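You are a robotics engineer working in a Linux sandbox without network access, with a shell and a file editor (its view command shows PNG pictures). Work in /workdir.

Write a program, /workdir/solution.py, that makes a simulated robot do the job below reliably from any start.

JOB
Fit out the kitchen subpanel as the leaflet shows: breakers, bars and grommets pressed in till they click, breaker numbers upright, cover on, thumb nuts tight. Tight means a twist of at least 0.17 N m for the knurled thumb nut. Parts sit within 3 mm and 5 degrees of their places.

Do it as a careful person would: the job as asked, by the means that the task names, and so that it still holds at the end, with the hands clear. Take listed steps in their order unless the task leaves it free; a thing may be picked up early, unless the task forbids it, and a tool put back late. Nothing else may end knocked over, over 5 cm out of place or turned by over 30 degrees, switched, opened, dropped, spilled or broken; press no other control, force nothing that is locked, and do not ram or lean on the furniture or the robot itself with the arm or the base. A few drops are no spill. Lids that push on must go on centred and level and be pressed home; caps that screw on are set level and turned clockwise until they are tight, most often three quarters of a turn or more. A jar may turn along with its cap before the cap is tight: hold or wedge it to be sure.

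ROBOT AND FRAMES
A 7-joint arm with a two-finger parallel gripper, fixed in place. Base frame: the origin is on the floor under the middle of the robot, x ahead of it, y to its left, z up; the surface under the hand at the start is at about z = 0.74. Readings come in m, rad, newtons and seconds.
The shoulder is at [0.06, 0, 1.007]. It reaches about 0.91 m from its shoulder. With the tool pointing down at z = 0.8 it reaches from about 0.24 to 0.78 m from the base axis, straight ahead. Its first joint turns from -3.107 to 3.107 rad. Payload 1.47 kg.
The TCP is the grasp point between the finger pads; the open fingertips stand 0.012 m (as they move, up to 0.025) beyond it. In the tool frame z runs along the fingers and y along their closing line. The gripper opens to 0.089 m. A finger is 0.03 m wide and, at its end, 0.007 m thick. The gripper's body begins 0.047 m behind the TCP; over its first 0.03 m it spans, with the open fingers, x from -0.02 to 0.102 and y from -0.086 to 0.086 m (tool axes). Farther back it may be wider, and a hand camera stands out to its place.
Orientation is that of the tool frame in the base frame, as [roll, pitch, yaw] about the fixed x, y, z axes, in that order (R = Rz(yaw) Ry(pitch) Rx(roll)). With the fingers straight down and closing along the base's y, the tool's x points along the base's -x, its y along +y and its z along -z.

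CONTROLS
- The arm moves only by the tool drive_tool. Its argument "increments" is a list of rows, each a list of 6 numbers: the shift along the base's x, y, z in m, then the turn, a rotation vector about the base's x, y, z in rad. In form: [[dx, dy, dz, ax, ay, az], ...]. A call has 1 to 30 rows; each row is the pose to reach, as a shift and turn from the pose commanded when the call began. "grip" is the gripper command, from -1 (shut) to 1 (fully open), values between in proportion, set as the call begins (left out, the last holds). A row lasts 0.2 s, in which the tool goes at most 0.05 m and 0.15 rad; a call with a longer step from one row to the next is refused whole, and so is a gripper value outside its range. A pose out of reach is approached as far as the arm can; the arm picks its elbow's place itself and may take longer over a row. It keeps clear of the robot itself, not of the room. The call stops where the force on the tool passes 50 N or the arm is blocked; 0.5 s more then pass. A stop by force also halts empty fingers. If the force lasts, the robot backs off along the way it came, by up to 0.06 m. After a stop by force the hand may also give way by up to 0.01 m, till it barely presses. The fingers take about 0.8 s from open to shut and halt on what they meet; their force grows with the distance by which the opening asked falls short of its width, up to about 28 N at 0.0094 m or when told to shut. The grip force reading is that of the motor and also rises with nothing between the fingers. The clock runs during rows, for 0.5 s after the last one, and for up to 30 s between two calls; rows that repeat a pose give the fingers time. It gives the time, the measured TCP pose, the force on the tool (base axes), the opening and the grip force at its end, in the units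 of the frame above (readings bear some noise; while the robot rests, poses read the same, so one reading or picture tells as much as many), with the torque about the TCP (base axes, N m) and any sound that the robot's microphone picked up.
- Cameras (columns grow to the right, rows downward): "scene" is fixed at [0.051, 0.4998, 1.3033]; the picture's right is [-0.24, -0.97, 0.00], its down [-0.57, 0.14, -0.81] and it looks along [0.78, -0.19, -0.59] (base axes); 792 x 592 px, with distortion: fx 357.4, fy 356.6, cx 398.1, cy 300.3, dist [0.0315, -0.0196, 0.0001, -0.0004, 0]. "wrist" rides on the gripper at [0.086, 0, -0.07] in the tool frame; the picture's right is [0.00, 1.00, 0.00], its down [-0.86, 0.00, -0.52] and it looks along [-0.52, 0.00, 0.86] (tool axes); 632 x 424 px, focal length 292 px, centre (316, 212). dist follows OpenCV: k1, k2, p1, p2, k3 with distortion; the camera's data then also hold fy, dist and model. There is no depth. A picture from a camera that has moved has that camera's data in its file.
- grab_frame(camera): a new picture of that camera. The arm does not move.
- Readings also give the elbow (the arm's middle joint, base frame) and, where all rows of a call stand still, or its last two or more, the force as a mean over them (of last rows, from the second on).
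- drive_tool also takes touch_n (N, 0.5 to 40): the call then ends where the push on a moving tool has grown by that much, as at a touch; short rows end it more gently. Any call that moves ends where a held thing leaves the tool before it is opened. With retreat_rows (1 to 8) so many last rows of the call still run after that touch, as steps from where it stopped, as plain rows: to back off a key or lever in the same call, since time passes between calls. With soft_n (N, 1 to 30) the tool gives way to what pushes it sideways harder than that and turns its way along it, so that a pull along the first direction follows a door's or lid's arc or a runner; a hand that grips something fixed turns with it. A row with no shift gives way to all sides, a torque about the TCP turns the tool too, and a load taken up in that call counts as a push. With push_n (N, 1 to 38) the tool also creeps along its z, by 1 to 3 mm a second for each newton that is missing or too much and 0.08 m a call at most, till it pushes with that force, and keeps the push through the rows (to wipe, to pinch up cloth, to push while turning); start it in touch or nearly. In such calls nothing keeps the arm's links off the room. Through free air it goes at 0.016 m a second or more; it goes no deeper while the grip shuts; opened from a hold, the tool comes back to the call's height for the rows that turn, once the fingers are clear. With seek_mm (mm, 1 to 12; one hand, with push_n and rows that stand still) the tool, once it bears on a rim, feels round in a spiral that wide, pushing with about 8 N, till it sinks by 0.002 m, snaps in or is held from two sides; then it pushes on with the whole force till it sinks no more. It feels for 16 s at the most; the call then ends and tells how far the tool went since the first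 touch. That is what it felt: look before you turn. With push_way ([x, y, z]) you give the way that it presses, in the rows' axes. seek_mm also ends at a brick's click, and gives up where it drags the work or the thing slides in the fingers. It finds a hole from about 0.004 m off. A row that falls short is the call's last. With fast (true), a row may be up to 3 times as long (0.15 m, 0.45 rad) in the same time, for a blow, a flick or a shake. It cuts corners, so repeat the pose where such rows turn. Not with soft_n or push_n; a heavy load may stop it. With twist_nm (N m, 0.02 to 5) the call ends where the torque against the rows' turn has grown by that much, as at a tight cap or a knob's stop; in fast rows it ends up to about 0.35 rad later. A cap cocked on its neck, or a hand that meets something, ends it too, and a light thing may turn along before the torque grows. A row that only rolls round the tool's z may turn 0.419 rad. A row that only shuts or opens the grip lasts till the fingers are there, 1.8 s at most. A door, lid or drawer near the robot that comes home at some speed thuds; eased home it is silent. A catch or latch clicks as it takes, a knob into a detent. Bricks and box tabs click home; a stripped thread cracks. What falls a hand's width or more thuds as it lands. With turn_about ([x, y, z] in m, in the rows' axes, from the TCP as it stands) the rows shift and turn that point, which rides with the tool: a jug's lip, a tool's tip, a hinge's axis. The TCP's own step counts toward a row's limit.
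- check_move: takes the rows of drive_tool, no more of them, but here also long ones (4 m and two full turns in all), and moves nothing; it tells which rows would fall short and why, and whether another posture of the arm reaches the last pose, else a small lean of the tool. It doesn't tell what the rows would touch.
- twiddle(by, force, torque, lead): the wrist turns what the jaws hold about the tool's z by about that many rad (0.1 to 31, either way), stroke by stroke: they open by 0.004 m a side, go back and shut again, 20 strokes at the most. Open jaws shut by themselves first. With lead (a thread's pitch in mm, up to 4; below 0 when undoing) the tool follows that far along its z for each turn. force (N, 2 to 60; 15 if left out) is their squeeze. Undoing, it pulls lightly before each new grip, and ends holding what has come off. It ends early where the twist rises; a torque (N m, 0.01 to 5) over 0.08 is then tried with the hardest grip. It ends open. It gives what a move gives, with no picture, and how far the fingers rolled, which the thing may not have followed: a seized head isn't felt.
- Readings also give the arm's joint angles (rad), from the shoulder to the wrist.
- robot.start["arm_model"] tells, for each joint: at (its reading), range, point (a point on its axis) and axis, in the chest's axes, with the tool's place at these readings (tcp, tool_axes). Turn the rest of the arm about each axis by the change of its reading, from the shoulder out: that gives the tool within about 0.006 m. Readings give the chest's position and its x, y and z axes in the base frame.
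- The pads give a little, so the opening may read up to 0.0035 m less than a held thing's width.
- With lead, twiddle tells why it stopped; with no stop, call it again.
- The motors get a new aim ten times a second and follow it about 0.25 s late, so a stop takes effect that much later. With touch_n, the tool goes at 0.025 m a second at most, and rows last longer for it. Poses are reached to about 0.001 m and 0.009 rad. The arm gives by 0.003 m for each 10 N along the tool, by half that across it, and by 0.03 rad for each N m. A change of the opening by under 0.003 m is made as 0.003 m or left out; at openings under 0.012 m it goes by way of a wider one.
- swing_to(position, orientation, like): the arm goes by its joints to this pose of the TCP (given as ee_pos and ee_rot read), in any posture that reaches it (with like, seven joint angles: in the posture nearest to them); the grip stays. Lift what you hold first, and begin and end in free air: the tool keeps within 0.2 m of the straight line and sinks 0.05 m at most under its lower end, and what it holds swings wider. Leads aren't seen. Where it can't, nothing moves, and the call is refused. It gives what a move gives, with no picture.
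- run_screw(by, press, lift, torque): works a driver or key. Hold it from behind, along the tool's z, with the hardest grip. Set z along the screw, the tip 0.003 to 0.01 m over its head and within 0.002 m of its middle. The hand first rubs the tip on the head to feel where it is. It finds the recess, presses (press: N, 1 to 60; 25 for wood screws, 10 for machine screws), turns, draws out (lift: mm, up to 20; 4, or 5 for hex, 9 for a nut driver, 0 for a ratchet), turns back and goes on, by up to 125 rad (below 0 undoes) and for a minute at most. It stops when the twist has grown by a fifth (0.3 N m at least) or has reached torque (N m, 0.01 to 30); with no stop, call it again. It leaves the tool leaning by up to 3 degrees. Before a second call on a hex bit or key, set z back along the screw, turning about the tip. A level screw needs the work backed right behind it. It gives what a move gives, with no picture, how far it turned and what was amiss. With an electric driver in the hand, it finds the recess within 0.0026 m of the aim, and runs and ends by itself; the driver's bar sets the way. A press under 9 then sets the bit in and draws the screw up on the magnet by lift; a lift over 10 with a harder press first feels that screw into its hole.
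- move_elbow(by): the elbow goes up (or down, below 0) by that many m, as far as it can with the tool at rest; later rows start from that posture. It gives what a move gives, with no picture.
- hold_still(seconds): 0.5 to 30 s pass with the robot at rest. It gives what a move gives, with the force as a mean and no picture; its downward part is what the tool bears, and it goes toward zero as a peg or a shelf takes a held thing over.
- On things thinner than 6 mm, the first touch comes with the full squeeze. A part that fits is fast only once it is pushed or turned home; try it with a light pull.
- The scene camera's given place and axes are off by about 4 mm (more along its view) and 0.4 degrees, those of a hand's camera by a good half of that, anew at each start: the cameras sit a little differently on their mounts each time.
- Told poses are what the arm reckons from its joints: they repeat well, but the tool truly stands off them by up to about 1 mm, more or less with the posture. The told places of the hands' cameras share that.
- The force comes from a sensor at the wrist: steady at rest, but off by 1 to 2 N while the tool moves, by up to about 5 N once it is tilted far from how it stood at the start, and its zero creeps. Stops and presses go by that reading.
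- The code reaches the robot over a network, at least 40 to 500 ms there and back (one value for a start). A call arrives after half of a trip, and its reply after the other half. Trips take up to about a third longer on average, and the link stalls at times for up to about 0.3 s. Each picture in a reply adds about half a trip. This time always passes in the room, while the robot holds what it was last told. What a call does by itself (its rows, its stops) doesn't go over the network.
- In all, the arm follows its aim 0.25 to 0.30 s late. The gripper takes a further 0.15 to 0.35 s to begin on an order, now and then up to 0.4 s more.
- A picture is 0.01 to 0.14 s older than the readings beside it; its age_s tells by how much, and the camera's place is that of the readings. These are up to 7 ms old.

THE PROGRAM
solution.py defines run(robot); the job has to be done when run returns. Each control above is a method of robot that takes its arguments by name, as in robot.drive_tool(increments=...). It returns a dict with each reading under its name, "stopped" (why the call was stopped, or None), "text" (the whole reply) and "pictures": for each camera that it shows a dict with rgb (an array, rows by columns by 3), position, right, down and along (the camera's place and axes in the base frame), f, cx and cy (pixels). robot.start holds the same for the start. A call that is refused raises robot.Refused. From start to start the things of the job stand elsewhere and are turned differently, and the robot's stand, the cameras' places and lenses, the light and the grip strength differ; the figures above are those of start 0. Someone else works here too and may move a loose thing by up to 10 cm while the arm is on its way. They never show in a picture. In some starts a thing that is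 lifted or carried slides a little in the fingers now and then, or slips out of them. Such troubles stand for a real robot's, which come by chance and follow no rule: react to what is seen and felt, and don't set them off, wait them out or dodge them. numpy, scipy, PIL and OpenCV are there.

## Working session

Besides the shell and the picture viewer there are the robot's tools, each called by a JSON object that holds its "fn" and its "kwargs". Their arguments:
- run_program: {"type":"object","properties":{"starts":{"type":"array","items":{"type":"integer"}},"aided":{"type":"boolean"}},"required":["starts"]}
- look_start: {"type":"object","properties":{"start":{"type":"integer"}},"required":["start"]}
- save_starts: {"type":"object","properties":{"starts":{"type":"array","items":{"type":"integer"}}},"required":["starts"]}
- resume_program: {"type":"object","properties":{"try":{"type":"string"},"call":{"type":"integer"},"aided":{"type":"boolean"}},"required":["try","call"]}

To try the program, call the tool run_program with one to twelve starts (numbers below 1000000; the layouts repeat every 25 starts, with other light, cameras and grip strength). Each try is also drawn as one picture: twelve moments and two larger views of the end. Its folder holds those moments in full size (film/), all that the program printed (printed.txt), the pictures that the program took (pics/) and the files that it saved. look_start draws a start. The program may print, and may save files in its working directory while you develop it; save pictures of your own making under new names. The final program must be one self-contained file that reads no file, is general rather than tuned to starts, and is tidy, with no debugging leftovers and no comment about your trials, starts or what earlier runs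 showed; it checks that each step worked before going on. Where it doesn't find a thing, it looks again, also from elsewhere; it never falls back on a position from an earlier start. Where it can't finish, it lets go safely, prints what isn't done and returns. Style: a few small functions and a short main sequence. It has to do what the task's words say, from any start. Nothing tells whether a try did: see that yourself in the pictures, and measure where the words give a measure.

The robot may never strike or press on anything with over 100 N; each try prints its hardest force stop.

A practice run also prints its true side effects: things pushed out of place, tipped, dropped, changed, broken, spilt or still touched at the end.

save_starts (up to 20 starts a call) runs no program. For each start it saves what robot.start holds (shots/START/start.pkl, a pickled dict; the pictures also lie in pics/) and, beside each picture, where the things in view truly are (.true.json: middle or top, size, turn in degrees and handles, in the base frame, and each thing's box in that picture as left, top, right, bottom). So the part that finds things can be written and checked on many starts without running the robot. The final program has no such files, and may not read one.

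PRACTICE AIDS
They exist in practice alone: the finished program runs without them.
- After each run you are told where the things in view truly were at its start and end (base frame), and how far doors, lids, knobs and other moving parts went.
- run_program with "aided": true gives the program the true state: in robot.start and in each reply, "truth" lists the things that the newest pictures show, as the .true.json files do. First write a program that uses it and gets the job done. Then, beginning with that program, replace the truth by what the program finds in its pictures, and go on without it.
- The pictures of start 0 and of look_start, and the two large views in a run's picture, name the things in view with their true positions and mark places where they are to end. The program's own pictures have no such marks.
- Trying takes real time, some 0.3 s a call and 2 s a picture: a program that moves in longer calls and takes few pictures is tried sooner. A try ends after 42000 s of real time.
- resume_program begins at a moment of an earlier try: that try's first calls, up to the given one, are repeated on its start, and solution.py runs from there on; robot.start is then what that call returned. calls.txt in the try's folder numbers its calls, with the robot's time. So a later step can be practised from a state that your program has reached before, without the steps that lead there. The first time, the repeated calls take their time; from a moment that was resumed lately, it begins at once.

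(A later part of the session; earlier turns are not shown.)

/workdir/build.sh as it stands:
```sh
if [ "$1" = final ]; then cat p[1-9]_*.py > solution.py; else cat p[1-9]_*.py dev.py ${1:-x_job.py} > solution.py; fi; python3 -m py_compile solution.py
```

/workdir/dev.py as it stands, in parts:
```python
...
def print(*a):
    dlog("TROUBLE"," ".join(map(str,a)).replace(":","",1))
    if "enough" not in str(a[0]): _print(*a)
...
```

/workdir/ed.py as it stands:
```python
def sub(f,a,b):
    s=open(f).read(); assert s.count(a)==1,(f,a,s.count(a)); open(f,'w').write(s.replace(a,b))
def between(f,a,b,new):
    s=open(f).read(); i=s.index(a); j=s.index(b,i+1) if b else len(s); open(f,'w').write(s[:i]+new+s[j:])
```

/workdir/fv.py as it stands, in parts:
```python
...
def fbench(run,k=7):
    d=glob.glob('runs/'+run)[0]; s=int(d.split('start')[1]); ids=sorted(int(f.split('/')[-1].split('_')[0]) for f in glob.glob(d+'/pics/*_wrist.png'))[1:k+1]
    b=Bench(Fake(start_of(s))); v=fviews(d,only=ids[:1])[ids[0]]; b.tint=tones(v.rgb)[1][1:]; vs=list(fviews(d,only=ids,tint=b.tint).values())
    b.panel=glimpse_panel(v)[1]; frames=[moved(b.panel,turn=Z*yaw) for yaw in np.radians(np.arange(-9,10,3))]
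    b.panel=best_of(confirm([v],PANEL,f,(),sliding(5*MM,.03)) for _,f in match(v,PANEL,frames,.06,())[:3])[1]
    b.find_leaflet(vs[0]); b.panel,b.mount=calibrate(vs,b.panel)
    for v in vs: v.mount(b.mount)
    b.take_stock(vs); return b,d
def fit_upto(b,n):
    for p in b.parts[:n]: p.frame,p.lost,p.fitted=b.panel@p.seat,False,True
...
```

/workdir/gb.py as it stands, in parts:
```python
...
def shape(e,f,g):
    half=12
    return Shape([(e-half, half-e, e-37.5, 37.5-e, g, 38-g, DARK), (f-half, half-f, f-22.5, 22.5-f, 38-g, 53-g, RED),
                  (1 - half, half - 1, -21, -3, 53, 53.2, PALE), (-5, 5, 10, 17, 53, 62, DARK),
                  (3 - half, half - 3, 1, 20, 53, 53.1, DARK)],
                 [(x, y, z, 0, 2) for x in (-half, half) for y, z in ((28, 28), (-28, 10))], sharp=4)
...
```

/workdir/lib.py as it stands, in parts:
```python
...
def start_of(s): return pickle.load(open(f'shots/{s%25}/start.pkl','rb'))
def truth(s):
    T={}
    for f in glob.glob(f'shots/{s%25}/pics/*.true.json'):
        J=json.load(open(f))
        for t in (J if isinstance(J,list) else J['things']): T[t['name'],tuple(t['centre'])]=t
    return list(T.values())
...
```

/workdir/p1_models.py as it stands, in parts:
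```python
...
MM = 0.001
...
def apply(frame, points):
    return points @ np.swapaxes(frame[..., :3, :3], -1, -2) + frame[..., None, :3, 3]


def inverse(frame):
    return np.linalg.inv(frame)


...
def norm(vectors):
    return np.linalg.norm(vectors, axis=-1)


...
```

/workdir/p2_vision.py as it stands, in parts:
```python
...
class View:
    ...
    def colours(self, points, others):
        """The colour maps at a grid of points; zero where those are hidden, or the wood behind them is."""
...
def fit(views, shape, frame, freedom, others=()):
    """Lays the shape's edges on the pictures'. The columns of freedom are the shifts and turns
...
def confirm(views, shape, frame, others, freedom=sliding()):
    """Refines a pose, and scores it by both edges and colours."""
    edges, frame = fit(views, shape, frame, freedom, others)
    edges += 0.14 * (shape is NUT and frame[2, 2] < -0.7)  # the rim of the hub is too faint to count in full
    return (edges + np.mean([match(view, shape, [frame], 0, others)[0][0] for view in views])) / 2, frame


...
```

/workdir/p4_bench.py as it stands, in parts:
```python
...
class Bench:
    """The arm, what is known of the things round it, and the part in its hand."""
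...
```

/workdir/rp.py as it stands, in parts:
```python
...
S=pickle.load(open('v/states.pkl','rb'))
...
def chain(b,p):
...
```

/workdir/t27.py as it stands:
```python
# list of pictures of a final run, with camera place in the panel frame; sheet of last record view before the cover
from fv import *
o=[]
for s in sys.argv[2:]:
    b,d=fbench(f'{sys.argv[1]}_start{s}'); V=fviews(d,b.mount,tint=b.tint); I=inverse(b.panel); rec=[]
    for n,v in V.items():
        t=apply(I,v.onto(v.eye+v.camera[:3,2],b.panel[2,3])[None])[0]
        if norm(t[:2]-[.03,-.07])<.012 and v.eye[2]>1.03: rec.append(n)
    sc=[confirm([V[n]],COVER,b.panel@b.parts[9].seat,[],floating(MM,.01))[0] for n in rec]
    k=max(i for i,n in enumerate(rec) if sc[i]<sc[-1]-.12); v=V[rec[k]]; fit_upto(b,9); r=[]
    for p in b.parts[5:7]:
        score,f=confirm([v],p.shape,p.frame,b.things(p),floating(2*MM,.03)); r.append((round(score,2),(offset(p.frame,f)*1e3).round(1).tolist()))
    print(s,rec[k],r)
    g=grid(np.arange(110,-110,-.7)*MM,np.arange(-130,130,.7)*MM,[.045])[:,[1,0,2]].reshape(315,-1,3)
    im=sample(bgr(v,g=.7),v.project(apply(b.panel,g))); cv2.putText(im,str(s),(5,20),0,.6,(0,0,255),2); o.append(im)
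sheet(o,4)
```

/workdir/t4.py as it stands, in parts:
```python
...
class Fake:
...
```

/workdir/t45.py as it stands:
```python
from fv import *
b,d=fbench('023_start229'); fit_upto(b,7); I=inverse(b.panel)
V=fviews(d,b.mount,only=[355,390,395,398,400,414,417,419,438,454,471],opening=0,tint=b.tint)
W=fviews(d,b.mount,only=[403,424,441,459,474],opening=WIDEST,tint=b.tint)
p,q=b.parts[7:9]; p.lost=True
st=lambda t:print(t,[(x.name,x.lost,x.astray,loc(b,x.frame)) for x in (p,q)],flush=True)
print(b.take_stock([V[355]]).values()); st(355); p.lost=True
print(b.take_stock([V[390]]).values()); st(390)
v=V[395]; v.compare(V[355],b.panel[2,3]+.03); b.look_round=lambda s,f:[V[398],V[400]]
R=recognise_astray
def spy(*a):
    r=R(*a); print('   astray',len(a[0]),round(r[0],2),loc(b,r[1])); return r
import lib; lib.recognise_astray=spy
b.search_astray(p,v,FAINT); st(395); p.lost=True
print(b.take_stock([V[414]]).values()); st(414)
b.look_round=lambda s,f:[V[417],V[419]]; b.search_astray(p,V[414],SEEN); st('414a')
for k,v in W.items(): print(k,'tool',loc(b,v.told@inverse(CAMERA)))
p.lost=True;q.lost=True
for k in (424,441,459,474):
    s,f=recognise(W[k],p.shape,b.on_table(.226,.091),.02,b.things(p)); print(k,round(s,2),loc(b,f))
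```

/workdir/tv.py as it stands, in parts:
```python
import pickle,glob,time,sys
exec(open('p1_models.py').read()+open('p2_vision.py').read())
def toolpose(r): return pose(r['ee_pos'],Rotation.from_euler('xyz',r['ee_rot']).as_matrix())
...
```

View /workdir/v/a.png

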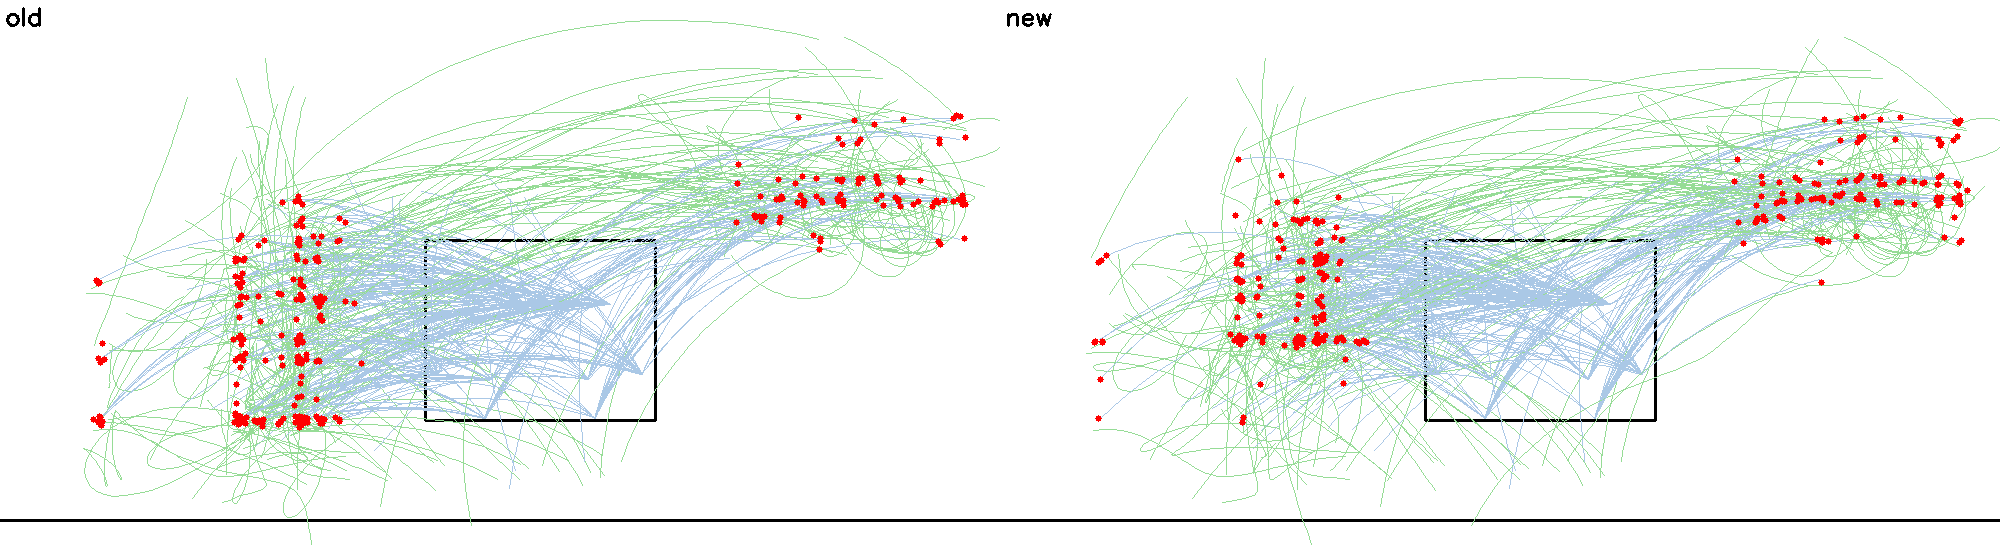

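```bash
cd /workdir; export OMP_NUM_THREADS=1 OPENBLAS_NUM_THREADS=1; cat > t49.py <<'E'
from rp import *
loc=lambda b,f:None if f is None else (((inverse(b.panel)@f)[:3,3]*1e3).round(1).tolist(),Rotation.from_matrix((inverse(b.panel)@f)[:3,:3]).as_euler('zxy',degrees=True).round().tolist())
s=6; panel,leaf,fr=S[s]; b=Bench(Fake(start_of(s))); b.panel,b.leaflet=panel,leaf
print('states',loc(b,leaf),[loc(b,f) for f in fr[10:]])
for t in truth(6):
    if 'nut' in t['name'] or 'leaf' in t['name']: print(t['name'],(apply(inverse(panel),np.array([t['centre']]))*1e3).round(),t.get('tilt'),t.get('yaw'))
import fv
for run in ('022_start206','018_start106'):
    b,d=fv.fbench(run); print(run,loc(b,b.leaflet),[loc(b,p.frame) for p in b.parts[10:]]); fv.fit_upto(b,10)
    for p in b.parts[10:]:
        print(chain(b,p)); p.frame,p.fitted=b.panel@p.seat,True; b.shunned=[]
E
python3 t49.py; cat runs/022_start206/printed.txt; sed -n '/^class Shape/,/^def breaker_shape/p' p1_models.py
```

```text
states ([43.0, 182.5, 0.1], [2.0, -20.0, -1.0]) [([-208.0, 271.4, -0.5], [147.0, -0.0, -0.0]), ([80.9, 129.3, -0.0], [147.0, -0.0, -0.0])]
knurled thumb nut [[ 82. 130.   8.]] 0 47.0
knurled thumb nut [[-208.  272.    7.]] 0 -168.0
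subpanel leaflet [[ 51. 278. 133.]] 0 -44.0
022_start206 ([54.5, 184.0, 0.5], [2.0, -21.0, -0.0]) [([-208.2, 271.5, 0.0], [147.0, -0.0, 0.0]), ([81.0, 129.1, -0.3], [147.0, -0.0, 0.0])]
sF
sF
class Shape:
    """Blocks (x0, x1, y0, y1, z0, z1, colour), of which the first `sharp` have visible edges,
    and rings (x, y, z, axis, radius). The origin is the middle of the underside. `rests` are the
    axes that may point up, `fold` is how often it repeats in a turn about z, `key` its main colour."""

    def __init__(self, blocks, rings=(), sharp=None, spacing=3, rests=(Z,), odd=(), fold=1, key=GREY):
        self.rests, self.odd, self.key = rests, odd, key
        self.twins = np.array([pose(turn=Z * 2 * np.pi * k / fold) for k in range(fold)])
        blocks = np.array(blocks, float)
        self.blocks = np.sort(blocks[:, :6].reshape(-1, 3, 2)).transpose(0, 2, 1) * MM
        self.centres, self.halves = self.blocks.mean(1), np.diff(self.blocks, axis=1)[:, 0] / 2
        self.colours = blocks[:, 6].astype(int)
        self.corners = self.blocks[:, :1] + CORNERS * np.diff(self.blocks, axis=1)
        self.bounds = np.array([self.blocks.min((0, 1)), self.blocks.max((0, 1))])
        self.middle = self.bounds.mean(0)
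        self.size = norm(self.bounds[1] - self.bounds[0])
        edges = []
        for corners in self.corners[:sharp]:
            for a, b in itertools.combinations(corners, 2):
                count = int(norm(b - a) / (spacing * MM))
                if np.count_nonzero(b - a) == 1:
                    edges += [(a + (b - a) * (i + 0.5) / count, b - a) for i in range(count)]
        self.straight = len(edges)
        for *centre, axis, radius in rings:
            u, v = np.roll(np.eye(3), -axis, 0)[1:] * radius * MM
            for a in np.linspace(0, 2 * np.pi, int(8 + 2.5 * radius), endpoint=False):
                edges.append((np.array(centre) * MM + u * np.cos(a) + v * np.sin(a),
                              v * np.cos(a) - u * np.sin(a)))
        self.edges, self.tangents = np.array(edges).reshape(-1, 2, 3).transpose(1, 0, 2)

    def resting(self, up, place, yaw):
        """Pose on a level surface, with the direction `up` upward and the middle over `place`."""
        side = np.cross(np.eye(3)[np.abs(up).argmin()], up)
        frame = pose(turn=Z * yaw) @ pose(turn=np.array([side, np.cross(up, side), up * norm(side)]) / norm(side))
        frame[:3, 3] = place - frame[:3, :3] @ self.middle
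        frame[2, 3] = place[2] - (self.corners @ up).min()
        return frame

    def directions(self):
        """Directions all round it, about 18 degrees apart, but none that its symmetry repeats."""
        for slope in np.linspace(0, np.pi, 11):
            count = max(1, round(20 * np.sin(slope) / len(self.twins)))
            for bearing in np.arange(count) * 2 * np.pi / len(self.twins) / count:
                yield np.r_[np.sin(slope) * np.array([np.cos(bearing), np.sin(bearing)]), np.cos(slope)]


def breaker_shape(colour, half):Traceback (most recent call last):
  File "/workdir/t49.py", line 9, in <module>
    b,d=fv.fbench(run); print(run,loc(b,b.leaflet),[loc(b,p.frame) for p in b.parts[10:]]); fv.fit_upto(b,10)
        ~~~~~~~~~^^^^^
  File "/workdir/fv.py", line 13, in fbench
    b=Bench(Fake(start_of(s))); v=fviews(d,only=ids[:1])[ids[0]]; b.tint=tones(v.rgb)[1][1:]; vs=list(fviews(d,only=ids,tint=b.tint).values())
                                                         ~~~^^^
IndexError: list index out of range
```

```bash
cd /workdir; export OMP_NUM_THREADS=1 OPENBLAS_NUM_THREADS=1; python3 - <<'E'
from ed import *
sub('p2_vision.py','''    """Refines a pose, and scores it by both edges and colours."""
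    edges, frame = fit(views, shape, frame, freedom, others)
''','''    """Refines a pose, and scores it by both edges and colours. A part cannot be just where its like lies."""
    edges, frame = fit(views, shape, frame, freedom, others)
    if any(other is shape and norm((taken - frame) @ np.r_[shape.middle, 1]) < 10 * MM for other, taken in others):
        return 0, frame
''')
E
sed -n '/^def best_of/,/^def /p' p*.py | head -8; python3 t45.py | head -12; (python3 rg.py 0 60 0.7 > v/o1.txt 2>&1 &  python3 rp.py 0 80 tight; wait; cat v/o1.txt)
```

```text
def best_of(found):
    return max(found, key=lambda item: item[0], default=(0, None))


def sliding(shift=3 * MM, turn=0.1):
dict_values([np.float64(0.7441545209341667)])
355 [('left grommet', False, False, ([300.3, 61.7, 8.1], [90.0, -43.0, 90.0])), ('right grommet', np.False_, False, ([225.4, 91.1, 7.9], [-89.0, -80.0, -91.0]))]
dict_values([np.float64(0.40635989450158727)])
390 [('left grommet', True, False, ([300.3, 61.7, 8.1], [90.0, -43.0, 90.0])), ('right grommet', np.False_, False, ([225.4, 91.1, 7.9], [-89.0, -80.0, -91.0]))]
   astray 1 0.48 ([-53.2, -51.6, 76.5], [1.0, -9.0, 174.0])
   astray 1 0.48 ([-59.5, -18.5, 60.3], [147.0, 6.0, 11.0])
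   astray 3 0.42 ([-48.8, -50.5, 46.0], [-1.0, 1.0, -7.0])
395 [('left grommet', False, np.True_, ([-48.8, -50.5, 46.0], [-1.0, 1.0, -7.0])), ('right grommet', np.False_, False, ([225.4, 91.1, 7.9], [-89.0, -80.0, -91.0]))]
dict_values([np.float64(0.44479619645827795)])
414 [('left grommet', True, np.True_, ([-48.8, -50.5, 46.0], [-1.0, 1.0, -7.0])), ('right grommet', np.False_, False, ([226.3, 91.2, 8.0], [-89.0, -80.0, -91.0]))]
   astray 1 0.46 ([-68.2, -198.8, 15.5], [65.0, -11.0, 66.0])
   astray 1 0.43 ([52.9, -182.7, 13.7], [-57.0, 64.0, -0.0])
[('stF', 26), ('F', 17), ('sF', 12), ('tF', 10), ('sttF', 6), ('ttF', 6), ('RsRsPsF', 1), ('PstF', 1), ('PtF', 1)] 106s
8 20 left nut [0 0 1] [-253.  249.] r0.84 yaw-52 lf [-249.   78.] !
[('stF', 26), ('sF', 20), ('tF', 11), ('F', 2), ('!', 1)] draws 402 122sException ignored on flushing sys.stdout:
BrokenPipeError: [Errno 32] Broken pipe
```

```bash
cd /workdir; sh build.sh final; cp solution.py old/final_c.py; mkdir -p old/c12; cp p[1-9]_*.py old/c12/; diff old/final_b.py solution.py; awk 'length>120' solution.py | wc -l
```

```text
555c555
<     """Refines a pose, and scores it by both edges and colours."""
---
>     """Refines a pose, and scores it by both edges and colours. A part cannot be just where its like lies."""
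556a557,558
>     if any(other is shape and norm((taken - frame) @ np.r_[shape.middle, 1]) < 10 * MM for other, taken in others):
>         return 0, frame
1045a1048
> FRONT_EDGE = -0.19  # the bench's, along the panel's y
1174,1175c1177,1178
< def free_spots(bench, others):
<     """A few places on the bench that are roomy and within easy reach."""
---
> def free_spots(bench, others, inset):
>     """A few places that are roomy, within easy reach and at least so far from the bench's front edge."""
1177c1180
<     places = apply(bench.panel, grid(xs, np.arange(-0.09, 0.25, 0.02), [0]))
---
>     places = apply(bench.panel, grid(xs, np.arange(FRONT_EDGE + inset, 0.25, 0.02), [0]))
1191c1194,1195
<     """Gives the move a goal on the bench, with that axis up, from which the part can be taken on."""
---
>     """Gives the move a goal on the bench, with that axis up, from which the part can be taken on.
>     If it can be had, the goal is so far from the edge that a part which falls there stays on the bench."""
1193,1195c1197,1199
<     goals = np.array([part.shape.resting(up, place, yaw) for place in free_spots(bench, others)
<                       for yaw in np.arange(12) * np.pi / 6])
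<     for margin in (8 * MM, 4 * MM):
---
>     for inset, margin in ((0.18, 8 * MM), (0.14, 8 * MM), (0.1, 8 * MM), (0.1, 4 * MM)):
>         goals = np.array([part.shape.resting(up, place, yaw) for place in free_spots(bench, others, inset)
>                           for yaw in np.arange(12) * np.pi / 6])
1285c1289
<     clear &= apply(inverse(bench.panel), part.middle + strokes)[:, 1] > -0.13
---
>     clear &= apply(inverse(bench.panel), part.middle + strokes)[:, 1] > FRONT_EDGE + 0.06
0
```

{"fn": "run_program", "kwargs": {"starts": [254,256,250,251,252,253,255,257,258,259,260,261]}}

```text
start 254: the program ran to its end; ended at 1207 s after 429 calls; force stops 0; side effects: none; picture: runs/024_start254/film.png
truly, at the start (base frame, m): steel panel cover middle [0.535, -0.183, 0.764], turned -90.0 degrees; grey double breaker middle [0.603, 0.342, 0.771], turned 172.0 degrees; red breaker middle [0.464, 0.291, 0.752], turned 86.0 degrees; blue breaker middle [0.759, 0.421, 0.752], turned -6.0 degrees; red breaker middle [0.496, 0.43, 0.752], turned -177.0 degrees; yellow breaker middle [0.518, 0.358, 0.771], turned -93.0 degrees; white neutral bar middle [0.735, -0.343, 0.747], turned -66.0 degrees; green ground bar middle [0.739, -0.221, 0.747], turned 142.0 degrees; cable grommet middle [0.695, -0.118, 0.748], turned 100.0 degrees; cable grommet middle [0.661, -0.206, 0.748], turned 44.0 degrees; knurled thumb nut middle [0.737, 0.028, 0.748], turned 56.0 degrees; knurled thumb nut middle [0.678, 0.336, 0.748], turned -124.0 degrees; chrome bell cover middle [0.5, -0.4, 0.758], turned -90.0 degrees; chrome bell cover middle [0.59, -0.4, 0.758], turned -90.0 degrees; brass bonnet nut middle [0.5, -0.475, 0.747], turned -90.0 degrees
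truly, at the end (base frame, m): steel panel cover middle [0.591, 0.104, 0.814], turned -90.0 degrees; grey double breaker middle [0.615, 0.161, 0.793], turned -90.0 degrees; red breaker middle [0.615, 0.063, 0.793], turned -90.0 degrees; blue breaker middle [0.615, 0.091, 0.793], turned -90.0 degrees; red breaker middle [0.615, 0.119, 0.793], turned -90.0 degrees; yellow breaker middle [0.615, 0.035, 0.793], turned -90.0 degrees; cable grommet middle [0.502, 0.05, 0.788], turned -90.0 degrees; cable grommet middle [0.502, 0.16, 0.788], turned 90.0 degrees; knurled thumb nut middle [0.545, 0.003, 0.813], turned -114.0 degrees; knurled thumb nut middle [0.545, 0.207, 0.813], turned -56.0 degrees; subpanel leaflet middle [0.876, 0.122, 0.873], turned -89.0 degrees

start 256: the program ran to its end; ended at 2006 s after 738 calls; force stops 0; side effects: none; picture: runs/024_start256/film.png
truly, at the start (base frame, m): steel panel cover middle [0.437, 0.178, 0.764], turned -45.0 degrees; grey double breaker middle [0.053, 0.501, 0.771], turned -125.0 degrees; red breaker middle [0.195, 0.682, 0.752], turned 69.0 degrees; blue breaker middle [0.077, 0.736, 0.752], turned 0.0 degrees; red breaker middle [-0.005, 0.636, 0.752], turned -19.0 degrees; yellow breaker middle [0.13, 0.578, 0.752], turned -36.0 degrees; white neutral bar middle [0.265, 0.604, 0.747], turned -44.0 degrees; green ground bar middle [0.586, 0.307, 0.755], turned -53.0 degrees; cable grommet middle [0.512, 0.311, 0.748], turned 142.0 degrees; cable grommet middle [0.639, 0.189, 0.748], turned -114.0 degrees; knurled thumb nut middle [0.421, 0.455, 0.748], turned 47.0 degrees; knurled thumb nut middle [0.317, 0.76, 0.748], turned -168.0 degrees; subpanel leaflet middle [0.504, 0.581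, 0.873], turned -44.0 degrees
truly, at the end (base frame, m): steel panel cover middle [0.273, 0.421, 0.814], turned -45.0 degrees; grey double breaker middle [0.25, 0.478, 0.793], turned -45.0 degrees; red breaker middle [0.28, 0.448, 0.793], turned -45.0 degrees; blue breaker middle [0.3, 0.429, 0.793], turned -45.0 degrees; red breaker middle [0.32, 0.409, 0.793], turned -45.0 degrees; yellow breaker middle [0.339, 0.389, 0.793], turned -45.0 degrees; cable grommet middle [0.171, 0.397, 0.788], turned -45.0 degrees; cable grommet middle [0.249, 0.319, 0.788], turned 135.0 degrees; knurled thumb nut middle [0.313, 0.317, 0.813], turned 71.0 degrees; knurled thumb nut middle [0.168, 0.461, 0.813], turned -108.0 degrees; subpanel leaflet middle [0.504, 0.581, 0.873], turned -44.0 degrees
grey breaker: it slipped out of the fingers
grey breaker: something is in the way of the fingers
left red breaker: it does not go into its place
yellow breaker: it slipped out of the fingers
yellow breaker: it slipped out of the fingers
yellow breaker: it slipped out of the fingers
white bar: it slipped out of the fingers
right grommet: it slipped out of the fingers

start 250: the program ran to its end; ended at 1517 s after 566 calls; force stops 0; side effects: none; picture: runs/024_start250/film.png
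truly, at the start (base frame, m): steel panel cover middle [0.485, -0.133, 0.764], turned -90.0 degrees; grey double breaker middle [0.689, 0.384, 0.771], turned -6.0 degrees; red breaker middle [0.406, 0.348, 0.752], turned -85.0 degrees; blue breaker middle [0.417, 0.452, 0.752], turned -162.0 degrees; red breaker middle [0.587, 0.517, 0.752], turned -135.0 degrees; yellow breaker middle [0.527, 0.354, 0.752], turned -38.0 degrees; white neutral bar middle [0.684, -0.007, 0.747], turned 167.0 degrees; green ground bar middle [0.76, -0.155, 0.747], turned 50.0 degrees; cable grommet middle [0.668, -0.155, 0.748], turned 61.0 degrees; cable grommet middle [0.612, -0.017, 0.748], turned -110.0 degrees; knurled thumb nut middle [0.776, 0.419, 0.748], turned 120.0 degrees; knurled thumb nut middle [0.529, 0.438, 0.748], turned 94.0 degrees
truly, at the end (base frame, m): steel panel cover middle [0.539, 0.156, 0.814], turned -90.0 degrees; grey double breaker middle [0.565, 0.211, 0.793], turned -90.0 degrees; red breaker middle [0.565, 0.113, 0.793], turned -90.0 degrees; blue breaker middle [0.565, 0.141, 0.793], turned -90.0 degrees; red breaker middle [0.565, 0.169, 0.793], turned -90.0 degrees; yellow breaker middle [0.565, 0.085, 0.793], turned -90.0 degrees; cable grommet middle [0.452, 0.21, 0.788], turned 90.0 degrees; cable grommet middle [0.452, 0.1, 0.788], turned -90.0 degrees; knurled thumb nut middle [0.495, 0.257, 0.813], turned 114.0 degrees; knurled thumb nut middle [0.495, 0.053, 0.813], turned 77.0 degrees; subpanel leaflet middle [0.85, 0.157, 0.873], turned -94.0 degrees
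right red breaker: it slipped out of the fingers
yellow breaker: it slipped out of the fingers
white bar: it slipped out of the fingers
left nut: it slipped out of the fingers

start 251: the program ran to its end; ended at 1302 s after 475 calls; force stops 0; side effects: none; picture: runs/024_start251/film.png
truly, at the start (base frame, m): steel panel cover middle [0.557, 0.078, 0.763], turned -49.0 degrees; grey double breaker middle [0.122, 0.629, 0.771], turned -154.0 degrees; red breaker middle [0.411, 0.476, 0.771], turned -126.0 degrees; blue breaker middle [0.351, 0.688, 0.752], turned -74.0 degrees; red breaker middle [0.216, 0.477, 0.752], turned -146.0 degrees; yellow breaker middle [0.098, 0.42, 0.752], turned 121.0 degrees; white neutral bar middle [0.28, 0.214, 0.747], turned -51.0 degrees; green ground bar middle [0.516, 0.295, 0.747], turned -130.0 degrees; cable grommet middle [0.477, 0.39, 0.748], turned -127.0 degrees; cable grommet middle [0.735, 0.23, 0.748], turned -68.0 degrees; knurled thumb nut middle [0.316, 0.597, 0.748], turned -53.0 degrees; knurled thumb nut middle [0.057, 0.526, 0.748], turned 34.0 degrees
truly, at the end (base frame, m): steel panel cover middle [0.343, 0.35, 0.814], turned -45.0 degrees; grey double breaker middle [0.321, 0.407, 0.793], turned -45.0 degrees; red breaker middle [0.39, 0.338, 0.793], turned -45.0 degrees; blue breaker middle [0.37, 0.358, 0.793], turned -45.0 degrees; red breaker middle [0.351, 0.378, 0.793], turned -45.0 degrees; yellow breaker middle [0.41, 0.318, 0.793], turned -45.0 degrees; cable grommet middle [0.319, 0.249, 0.788], turned 135.0 degrees; cable grommet middle [0.241, 0.326, 0.788], turned 135.0 degrees; knurled thumb nut middle [0.383, 0.246, 0.813], turned -54.0 degrees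; knurled thumb nut middle [0.239, 0.39, 0.813], turned 19.0 degrees; subpanel leaflet middle [0.606, 0.504, 0.873], turned -39.0 degrees

start 252: the program ran to its end; ended at 1310 s after 430 calls; force stops 0; side effects: none; picture: runs/024_start252/film.png
truly, at the start (base frame, m): steel panel cover middle [0.427, 0.047, 0.764], turned -84.0 degrees; grey double breaker middle [0.577, 0.573, 0.771], turned -168.0 degrees; red breaker middle [0.353, 0.665, 0.752], turned 0.0 degrees; blue breaker middle [0.423, 0.567, 0.752], turned -126.0 degrees; red breaker middle [0.623, 0.32, 0.771], turned -176.0 degrees; yellow breaker middle [0.351, 0.448, 0.752], turned 148.0 degrees; white neutral bar middle [0.569, 0.118, 0.755], turned -90.0 degrees; green ground bar middle [0.724, -0.056, 0.747], turned 62.0 degrees; cable grommet middle [0.637, 0.189, 0.748], turned -109.0 degrees; cable grommet middle [0.732, 0.092, 0.748], turned -7.0 degrees; knurled thumb nut middle [0.55, 0.491, 0.748], turned -39.0 degrees; knurled thumb nut middle [0.51, 0.562, 0.748], turned -34.0 degrees; chrome bell cover middle [0.4, -0.2, 0.758], turned -90.0 degrees; chrome bell cover middle [0.49, -0.2, 0.758], turned -90.0 degrees; brass bonnet nut middle [0.4, -0.275, 0.747], turned -90.0 degrees; brass bonnet nut middle [0.48, -0.275, 0.747], turned -90.0 degrees
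truly, at the end (base frame, m): steel panel cover middle [0.491, 0.305, 0.814], turned -90.0 degrees; grey double breaker middle [0.515, 0.361, 0.793], turned -90.0 degrees; red breaker middle [0.515, 0.319, 0.793], turned -90.0 degrees; blue breaker middle [0.515, 0.291, 0.793], turned -90.0 degrees; red breaker middle [0.515, 0.263, 0.793], turned -90.0 degrees; yellow breaker middle [0.515, 0.235, 0.793], turned -90.0 degrees; cable grommet middle [0.402, 0.36, 0.788], turned -90.0 degrees; cable grommet middle [0.402, 0.25, 0.788], turned 90.0 degrees; knurled thumb nut middle [0.445, 0.407, 0.813], turned -57.0 degrees; knurled thumb nut middle [0.445, 0.203, 0.813], turned -71.0 degrees; subpanel leaflet middle [0.786, 0.365, 0.873], turned -86.0 degrees

start 253: the program ran to its end; ended at 1371 s after 476 calls; force stops 0; side effects: none; picture: runs/024_start253/film.png
truly, at the start (base frame, m): steel panel cover middle [0.437, 0.178, 0.764], turned -45.0 degrees; grey double breaker middle [0.202, 0.67, 0.771], turned -65.0 degrees; red breaker middle [0.131, 0.568, 0.752], turned -135.0 degrees; blue breaker middle [0.065, 0.716, 0.752], turned 59.0 degrees; red breaker middle [0.211, 0.295, 0.771], turned 61.0 degrees; yellow breaker middle [-0.019, 0.534, 0.752], turned -52.0 degrees; white neutral bar middle [0.669, 0.434, 0.747], turned -45.0 degrees; green ground bar middle [0.536, 0.274, 0.747], turned 152.0 degrees; cable grommet middle [0.625, 0.345, 0.748], turned 48.0 degrees; cable grommet middle [0.644, 0.245, 0.748], turned -124.0 degrees; knurled thumb nut middle [0.457, 0.337, 0.748], turned -170.0 degrees; knurled thumb nut middle [0.074, 0.508, 0.748], turned -117.0 degrees; chrome bell cover middle [0.566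, 0.0, 0.758], turned -45.0 degrees; chrome bell cover middle [0.629, 0.064, 0.758], turned -45.0 degrees; brass bonnet nut middle [0.619, -0.053, 0.747], turned -45.0 degrees; brass bonnet nut middle [0.675, 0.004, 0.747], turned -45.0 degrees
truly, at the end (base frame, m): steel panel cover middle [0.272, 0.421, 0.814], turned -45.0 degrees; grey double breaker middle [0.25, 0.478, 0.793], turned -45.0 degrees; red breaker middle [0.28, 0.448, 0.793], turned -45.0 degrees; blue breaker middle [0.3, 0.429, 0.793], turned -45.0 degrees; red breaker middle [0.32, 0.409, 0.793], turned -45.0 degrees; yellow breaker middle [0.339, 0.389, 0.793], turned -45.0 degrees; cable grommet middle [0.171, 0.397, 0.788], turned -45.0 degrees; cable grommet middle [0.248, 0.319, 0.788], turned -45.0 degrees; knurled thumb nut middle [0.168, 0.461, 0.813], turned -107.0 degrees; knurled thumb nut middle [0.312, 0.317, 0.813], turned 165.0 degrees; subpanel leaflet middle [0.476, 0.648, 0.873], turned -48.0 degrees
white bar: it slipped out of the fingers
left nut: it slipped out of the fingers

start 255: the program ran to its end; ended at 1190 s after 452 calls; force stops 0; side effects: none; picture: runs/024_start255/film.png
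truly, at the start (base frame, m): steel panel cover middle [0.508, 0.108, 0.764], turned -45.0 degrees; grey double breaker middle [0.185, 0.591, 0.771], turned 38.0 degrees; red breaker middle [0.257, 0.512, 0.752], turned -49.0 degrees; blue breaker middle [0.255, 0.756, 0.752], turned 31.0 degrees; red breaker middle [0.159, 0.45, 0.752], turned -59.0 degrees; yellow breaker middle [0.07, 0.496, 0.752], turned 122.0 degrees; white neutral bar middle [0.599, 0.277, 0.747], turned -63.0 degrees; green ground bar middle [0.274, 0.21, 0.747], turned -1.0 degrees; cable grommet middle [0.54, 0.347, 0.748], turned -32.0 degrees; cable grommet middle [0.741, 0.258, 0.748], turned 154.0 degrees; knurled thumb nut middle [0.24, 0.631, 0.748], turned -12.0 degrees; knurled thumb nut middle [0.243, 0.276, 0.748], turned 53.0 degrees; subpanel leaflet middle [0.522, 0.565, 0.873], turned -46.0 degrees
truly, at the end (base frame, m): steel panel cover middle [0.343, 0.35, 0.814], turned -45.0 degrees; grey double breaker middle [0.321, 0.407, 0.793], turned -45.0 degrees; red breaker middle [0.39, 0.338, 0.793], turned -45.0 degrees; blue breaker middle [0.37, 0.358, 0.793], turned -45.0 degrees; red breaker middle [0.351, 0.378, 0.793], turned -45.0 degrees; yellow breaker middle [0.41, 0.318, 0.793], turned -45.0 degrees; cable grommet middle [0.319, 0.249, 0.788], turned 135.0 degrees; cable grommet middle [0.241, 0.326, 0.788], turned -45.0 degrees; knurled thumb nut middle [0.239, 0.39, 0.813], turned -87.0 degrees; knurled thumb nut middle [0.383, 0.246, 0.813], turned 34.0 degrees; subpanel leaflet middle [0.522, 0.565, 0.873], turned -46.0 degrees

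start 257: the program ran to its end; ended at 1302 s after 496 calls; force stops 0; side effects: none; picture: runs/024_start257/film.png
truly, at the start (base frame, m): steel panel cover middle [0.437, 0.249, 0.764], turned -45.0 degrees; grey double breaker middle [0.054, 0.785, 0.771], turned -152.0 degrees; red breaker middle [0.047, 0.524, 0.752], turned 154.0 degrees; blue breaker middle [-0.004, 0.619, 0.752], turned -93.0 degrees; red breaker middle [0.192, 0.809, 0.752], turned 38.0 degrees; yellow breaker middle [0.104, 0.434, 0.752], turned 60.0 degrees; white neutral bar middle [0.455, 0.414, 0.747], turned -48.0 degrees; green ground bar middle [0.596, 0.408, 0.747], turned -46.0 degrees; cable grommet middle [0.178, 0.394, 0.748], turned 126.0 degrees; cable grommet middle [0.64, 0.289, 0.748], turned 97.0 degrees; knurled thumb nut middle [0.084, 0.663, 0.748], turned 91.0 degrees; knurled thumb nut middle [0.198, 0.657, 0.748], turned -84.0 degrees; chrome bell cover middle [0.566, 0.071, 0.758], turned -45.0 degrees; chrome bell cover middle [0.629, 0.134, 0.758], turned -45.0 degrees; brass bonnet nut middle [0.619, 0.018, 0.747], turned -45.0 degrees; brass bonnet nut middle [0.675, 0.074, 0.747], turned -45.0 degrees
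truly, at the end (base frame, m): steel panel cover middle [0.272, 0.491, 0.814], turned -45.0 degrees; grey double breaker middle [0.25, 0.549, 0.793], turned -45.0 degrees; red breaker middle [0.32, 0.479, 0.793], turned -45.0 degrees; blue breaker middle [0.3, 0.499, 0.793], turned -45.0 degrees; red breaker middle [0.28, 0.519, 0.793], turned -45.0 degrees; yellow breaker middle [0.339, 0.46, 0.793], turned -45.0 degrees; cable grommet middle [0.248, 0.39, 0.788], turned -45.0 degrees; cable grommet middle [0.171, 0.468, 0.788], turned -45.0 degrees; knurled thumb nut middle [0.168, 0.532, 0.813], turned -168.0 degrees; knurled thumb nut middle [0.312, 0.388, 0.813], turned -23.0 degrees; subpanel leaflet middle [0.48, 0.678, 0.873], turned -42.0 degrees

start 258: the program ran to its end; ended at 1182 s after 456 calls; force stops 0; side effects: none; picture: runs/024_start258/film.png
truly, at the start (base frame, m): steel panel cover middle [0.385, -0.133, 0.764], turned -90.0 degrees; grey double breaker middle [0.34, 0.432, 0.771], turned 28.0 degrees; red breaker middle [0.552, 0.341, 0.752], turned 23.0 degrees; blue breaker middle [0.59, 0.455, 0.752], turned 139.0 degrees; red breaker middle [0.47, 0.506, 0.752], turned -34.0 degrees; yellow breaker middle [0.309, 0.301, 0.752], turned 148.0 degrees; white neutral bar middle [0.734, -0.15, 0.747], turned -89.0 degrees; green ground bar middle [0.521, -0.113, 0.747], turned 69.0 degrees; cable grommet middle [0.286, 0.026, 0.748], turned -16.0 degrees; cable grommet middle [0.594, -0.165, 0.748], turned 18.0 degrees; knurled thumb nut middle [0.575, 0.061, 0.748], turned -27.0 degrees; knurled thumb nut middle [0.463, 0.311, 0.748], turned -65.0 degrees; subpanel leaflet middle [0.736, 0.132, 0.873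], turned -92.0 degrees
truly, at the end (base frame, m): steel panel cover middle [0.44, 0.155, 0.814], turned -90.0 degrees; grey double breaker middle [0.465, 0.211, 0.793], turned -90.0 degrees; red breaker middle [0.465, 0.169, 0.793], turned -90.0 degrees; blue breaker middle [0.465, 0.141, 0.793], turned -90.0 degrees; red breaker middle [0.465, 0.113, 0.793], turned -90.0 degrees; yellow breaker middle [0.465, 0.085, 0.793], turned -90.0 degrees; cable grommet middle [0.352, 0.1, 0.788], turned 90.0 degrees; cable grommet middle [0.352, 0.21, 0.788], turned -90.0 degrees; knurled thumb nut middle [0.395, 0.257, 0.813], turned -2.0 degrees; knurled thumb nut middle [0.395, 0.053, 0.813], turned -137.0 degrees; subpanel leaflet middle [0.736, 0.132, 0.873], turned -92.0 degrees
left red breaker: something is in the way of the fingers

start 259: the program ran to its end; ended at 1253 s after 484 calls; force stops 0; side effects: none; picture: runs/024_start259/film.png
truly, at the start (base frame, m): steel panel cover middle [0.528, 0.076, 0.764], turned -40.0 degrees; grey double breaker middle [0.307, 0.725, 0.771], turned -125.0 degrees; red breaker middle [0.15, 0.346, 0.752], turned 166.0 degrees; blue breaker middle [0.243, 0.494, 0.752], turned 140.0 degrees; red breaker middle [0.059, 0.403, 0.752], turned 78.0 degrees; yellow breaker middle [0.155, 0.541, 0.752], turned -142.0 degrees; white neutral bar middle [0.674, 0.283, 0.747], turned 128.0 degrees; green ground bar middle [0.744, 0.213, 0.747], turned 5.0 degrees; cable grommet middle [0.289, 0.208, 0.748], turned 172.0 degrees; cable grommet middle [0.494, 0.373, 0.748], turned 55.0 degrees; knurled thumb nut middle [0.194, 0.602, 0.748], turned 3.0 degrees; knurled thumb nut middle [0.092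, 0.483, 0.748], turned -134.0 degrees; chrome bell cover middle [0.636, -0.071, 0.758], turned -45.0 degrees; chrome bell cover middle [0.7, -0.007, 0.758], turned -45.0 degrees; brass bonnet nut middle [0.689, -0.124, 0.747], turned -45.0 degrees
truly, at the end (base frame, m): steel panel cover middle [0.343, 0.35, 0.814], turned -45.0 degrees; grey double breaker middle [0.321, 0.407, 0.793], turned -45.0 degrees; red breaker middle [0.39, 0.338, 0.793], turned -45.0 degrees; blue breaker middle [0.37, 0.358, 0.793], turned -45.0 degrees; red breaker middle [0.351, 0.378, 0.793], turned -45.0 degrees; yellow breaker middle [0.41, 0.318, 0.793], turned -45.0 degrees; cable grommet middle [0.319, 0.249, 0.788], turned 135.0 degrees; cable grommet middle [0.241, 0.326, 0.788], turned -45.0 degrees; knurled thumb nut middle [0.239, 0.39, 0.813], turned 26.0 degrees; knurled thumb nut middle [0.383, 0.246, 0.813], turned -152.0 degrees; subpanel leaflet middle [0.529, 0.544, 0.873], turned -42.0 degrees

start 260: the program ran to its end; ended at 1730 s after 665 calls; force stops 0; side effects: none; picture: runs/024_start260/film.png
truly, at the start (base frame, m): steel panel cover middle [0.489, -0.102, 0.764], turned 95.0 degrees; grey double breaker middle [0.659, 0.452, 0.771], turned -74.0 degrees; red breaker middle [0.396, 0.319, 0.752], turned -136.0 degrees; blue breaker middle [0.449, 0.554, 0.752], turned -44.0 degrees; red breaker middle [0.529, 0.407, 0.752], turned -134.0 degrees; yellow breaker middle [0.375, 0.437, 0.752], turned 68.0 degrees; white neutral bar middle [0.688, 0.156, 0.747], turned -92.0 degrees; green ground bar middle [0.732, -0.049, 0.747], turned 36.0 degrees; cable grommet middle [0.684, 0.075, 0.748], turned 39.0 degrees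; cable grommet middle [0.671, -0.133, 0.748], turned -61.0 degrees; knurled thumb nut middle [0.588, 0.523, 0.748], turned 93.0 degrees; knurled thumb nut middle [0.421, 0.177, 0.748], turned -26.0 degrees; chrome bell cover middle [0.45, -0.3, 0.758], turned -90.0 degrees; chrome bell cover middle [0.54, -0.3, 0.758], turned -90.0 degrees; brass bonnet nut middle [0.45, -0.375, 0.747], turned -90.0 degrees; brass bonnet nut middle [0.53, -0.375, 0.747], turned -90.0 degrees
truly, at the end (base frame, m): steel panel cover middle [0.54, 0.206, 0.814], turned -90.0 degrees; grey double breaker middle [0.565, 0.261, 0.793], turned -90.0 degrees; red breaker middle [0.565, 0.163, 0.793], turned -90.0 degrees; blue breaker middle [0.565, 0.191, 0.793], turned -90.0 degrees; red breaker middle [0.565, 0.219, 0.793], turned -90.0 degrees; yellow breaker middle [0.565, 0.135, 0.793], turned -90.0 degrees; cable grommet middle [0.452, 0.26, 0.788], turned -90.0 degrees; cable grommet middle [0.452, 0.15, 0.788], turned 90.0 degrees; knurled thumb nut middle [0.495, 0.307, 0.813], turned 78.0 degrees; knurled thumb nut middle [0.495, 0.103, 0.813], turned -152.0 degrees; subpanel leaflet middle [0.838, 0.232, 0.873], turned -84.0 degrees
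left red breaker: something is in the way of the fingers
white bar: it slipped out of the fingers
left grommet: it slipped out of the fingers
left nut: it slipped out of the fingers
left nut: it slipped out of the fingers
right nut: it slipped out of the fingers
right nut: it slipped out of the fingers

start 261: the program ran to its end; ended at 1506 s after 511 calls; force stops 0; side effects: none; picture: runs/024_start261/film.png
truly, at the start (base frame, m): steel panel cover middle [0.437, 0.249, 0.764], turned -45.0 degrees; grey double breaker middle [0.155, 0.41, 0.771], turned -138.0 degrees; red breaker middle [0.019, 0.604, 0.752], turned 20.0 degrees; blue breaker middle [0.051, 0.774, 0.752], turned 64.0 degrees; red breaker middle [0.225, 0.688, 0.752], turned -54.0 degrees; yellow breaker middle [0.098, 0.679, 0.752], turned 93.0 degrees; white neutral bar middle [0.55, 0.368, 0.747], turned 44.0 degrees; green ground bar middle [0.485, 0.431, 0.747], turned -127.0 degrees; cable grommet middle [0.69, 0.415, 0.748], turned -48.0 degrees; cable grommet middle [0.407, 0.558, 0.748], turned -30.0 degrees; knurled thumb nut middle [0.311, 0.649, 0.748], turned 120.0 degrees; knurled thumb nut middle [0.214, 0.8, 0.748], turned 135.0 degrees
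truly, at the end (base frame, m): steel panel cover middle [0.272, 0.492, 0.814], turned -45.0 degrees; grey double breaker middle [0.25, 0.549, 0.793], turned -45.0 degrees; red breaker middle [0.32, 0.479, 0.793], turned -45.0 degrees; blue breaker middle [0.3, 0.499, 0.793], turned -45.0 degrees; red breaker middle [0.28, 0.519, 0.793], turned -45.0 degrees; yellow breaker middle [0.339, 0.46, 0.793], turned -45.0 degrees; cable grommet middle [0.171, 0.468, 0.788], turned -45.0 degrees; cable grommet middle [0.248, 0.39, 0.788], turned 135.0 degrees; knurled thumb nut middle [0.168, 0.532, 0.813], turned -19.0 degrees; knurled thumb nut middle [0.312, 0.388, 0.813], turned 155.0 degrees; subpanel leaflet middle [0.489, 0.69, 0.873], turned -50.0 degrees
yellow breaker: it slipped out of the fingers
yellow breaker: it slipped out of the fingers
green bar: it slipped out of the fingers
right nut: the grip missed
```

```bash
cd /workdir; export OMP_NUM_THREADS=1 OPENBLAS_NUM_THREADS=1; python3 t27.py 024 254 256 250 251 252 253 255 257 258 259 260 261 | sed 's/np.float64//g'; cat runs/024_*/printed.txt | sed 's/.*: //' | sort | uniq -c
```

```text
254 415 [((0.5), [-0.1, 0.5, -0.1, 4.0, 4.2, 1.4]), ((0.49), [0.9, -0.3, -1.2, -10.8, -48.7, 2.9])]
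256 696 [((0.43), [-1.1, -1.1, 0.2, -35.5, 36.3, -16.8]), ((0.37), [0.9, 0.6, -2.1, 21.1, -10.8, -1.5])]
250 491 [((0.41), [0.1, 0.8, -0.2, 14.4, -4.7, 2.8]), ((0.32), [0.6, 0.8, -1.1, 20.5, -11.4, -2.8])]
251 459 [((0.36), [-0.6, 0.0, -0.6, -11.9, 19.4, -3.9]), ((0.39), [-0.3, -0.5, -2.7, -13.2, 22.4, -6.4])]
252 400 [((0.41), [3.0, -0.5, 1.4, -5.2, -79.0, -23.4]), ((0.31), [-2.5, -0.5, -1.3, -4.0, 81.9, -1.5])]
253 408 [((0.36), [-0.2, -0.5, 0.3, -18.5, 3.0, 18.8]), ((0.28), [0.0, 0.0, -1.8, -9.8, 16.9, 7.7])]
255 423 [((0.43), [-0.8, 1.1, -1.2, 14.5, 3.7, -1.4]), ((0.37), [-0.5, -0.5, 0.1, -7.7, -4.1, -0.4])]
257 481 [((0.46), [2.1, -0.1, 1.5, -6.0, -27.9, -7.9]), ((0.38), [1.5, -0.0, -2.0, 6.4, -11.2, -1.5])]
258 416 [((0.4), [0.1, 0.5, -0.6, 6.5, -1.5, 0.8]), ((0.31), [-0.0, 0.4, -1.2, 20.5, 18.7, 4.8])]
259 469 [((0.4), [0.4, -0.0, 1.5, 11.0, -27.3, -1.0]), ((0.28), [-0.1, 0.5, -0.4, 14.1, 4.7, 6.7])]
260 473 [((0.47), [0.1, 0.5, -0.9, 1.7, 10.9, -7.6]), ((0.38), [0.1, 0.4, -1.0, 9.9, 1.2, -11.4])]
261 471 [((0.35), [-0.3, -0.4, 0.9, -32.8, 24.6, 9.1]), ((0.33), [1.1, 0.4, 0.2, -5.2, -22.2, -4.1])]
      1 it does not go into its place
     21 it slipped out of the fingers
      3 something is in the way of the fingers
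      1 the grip missed
```

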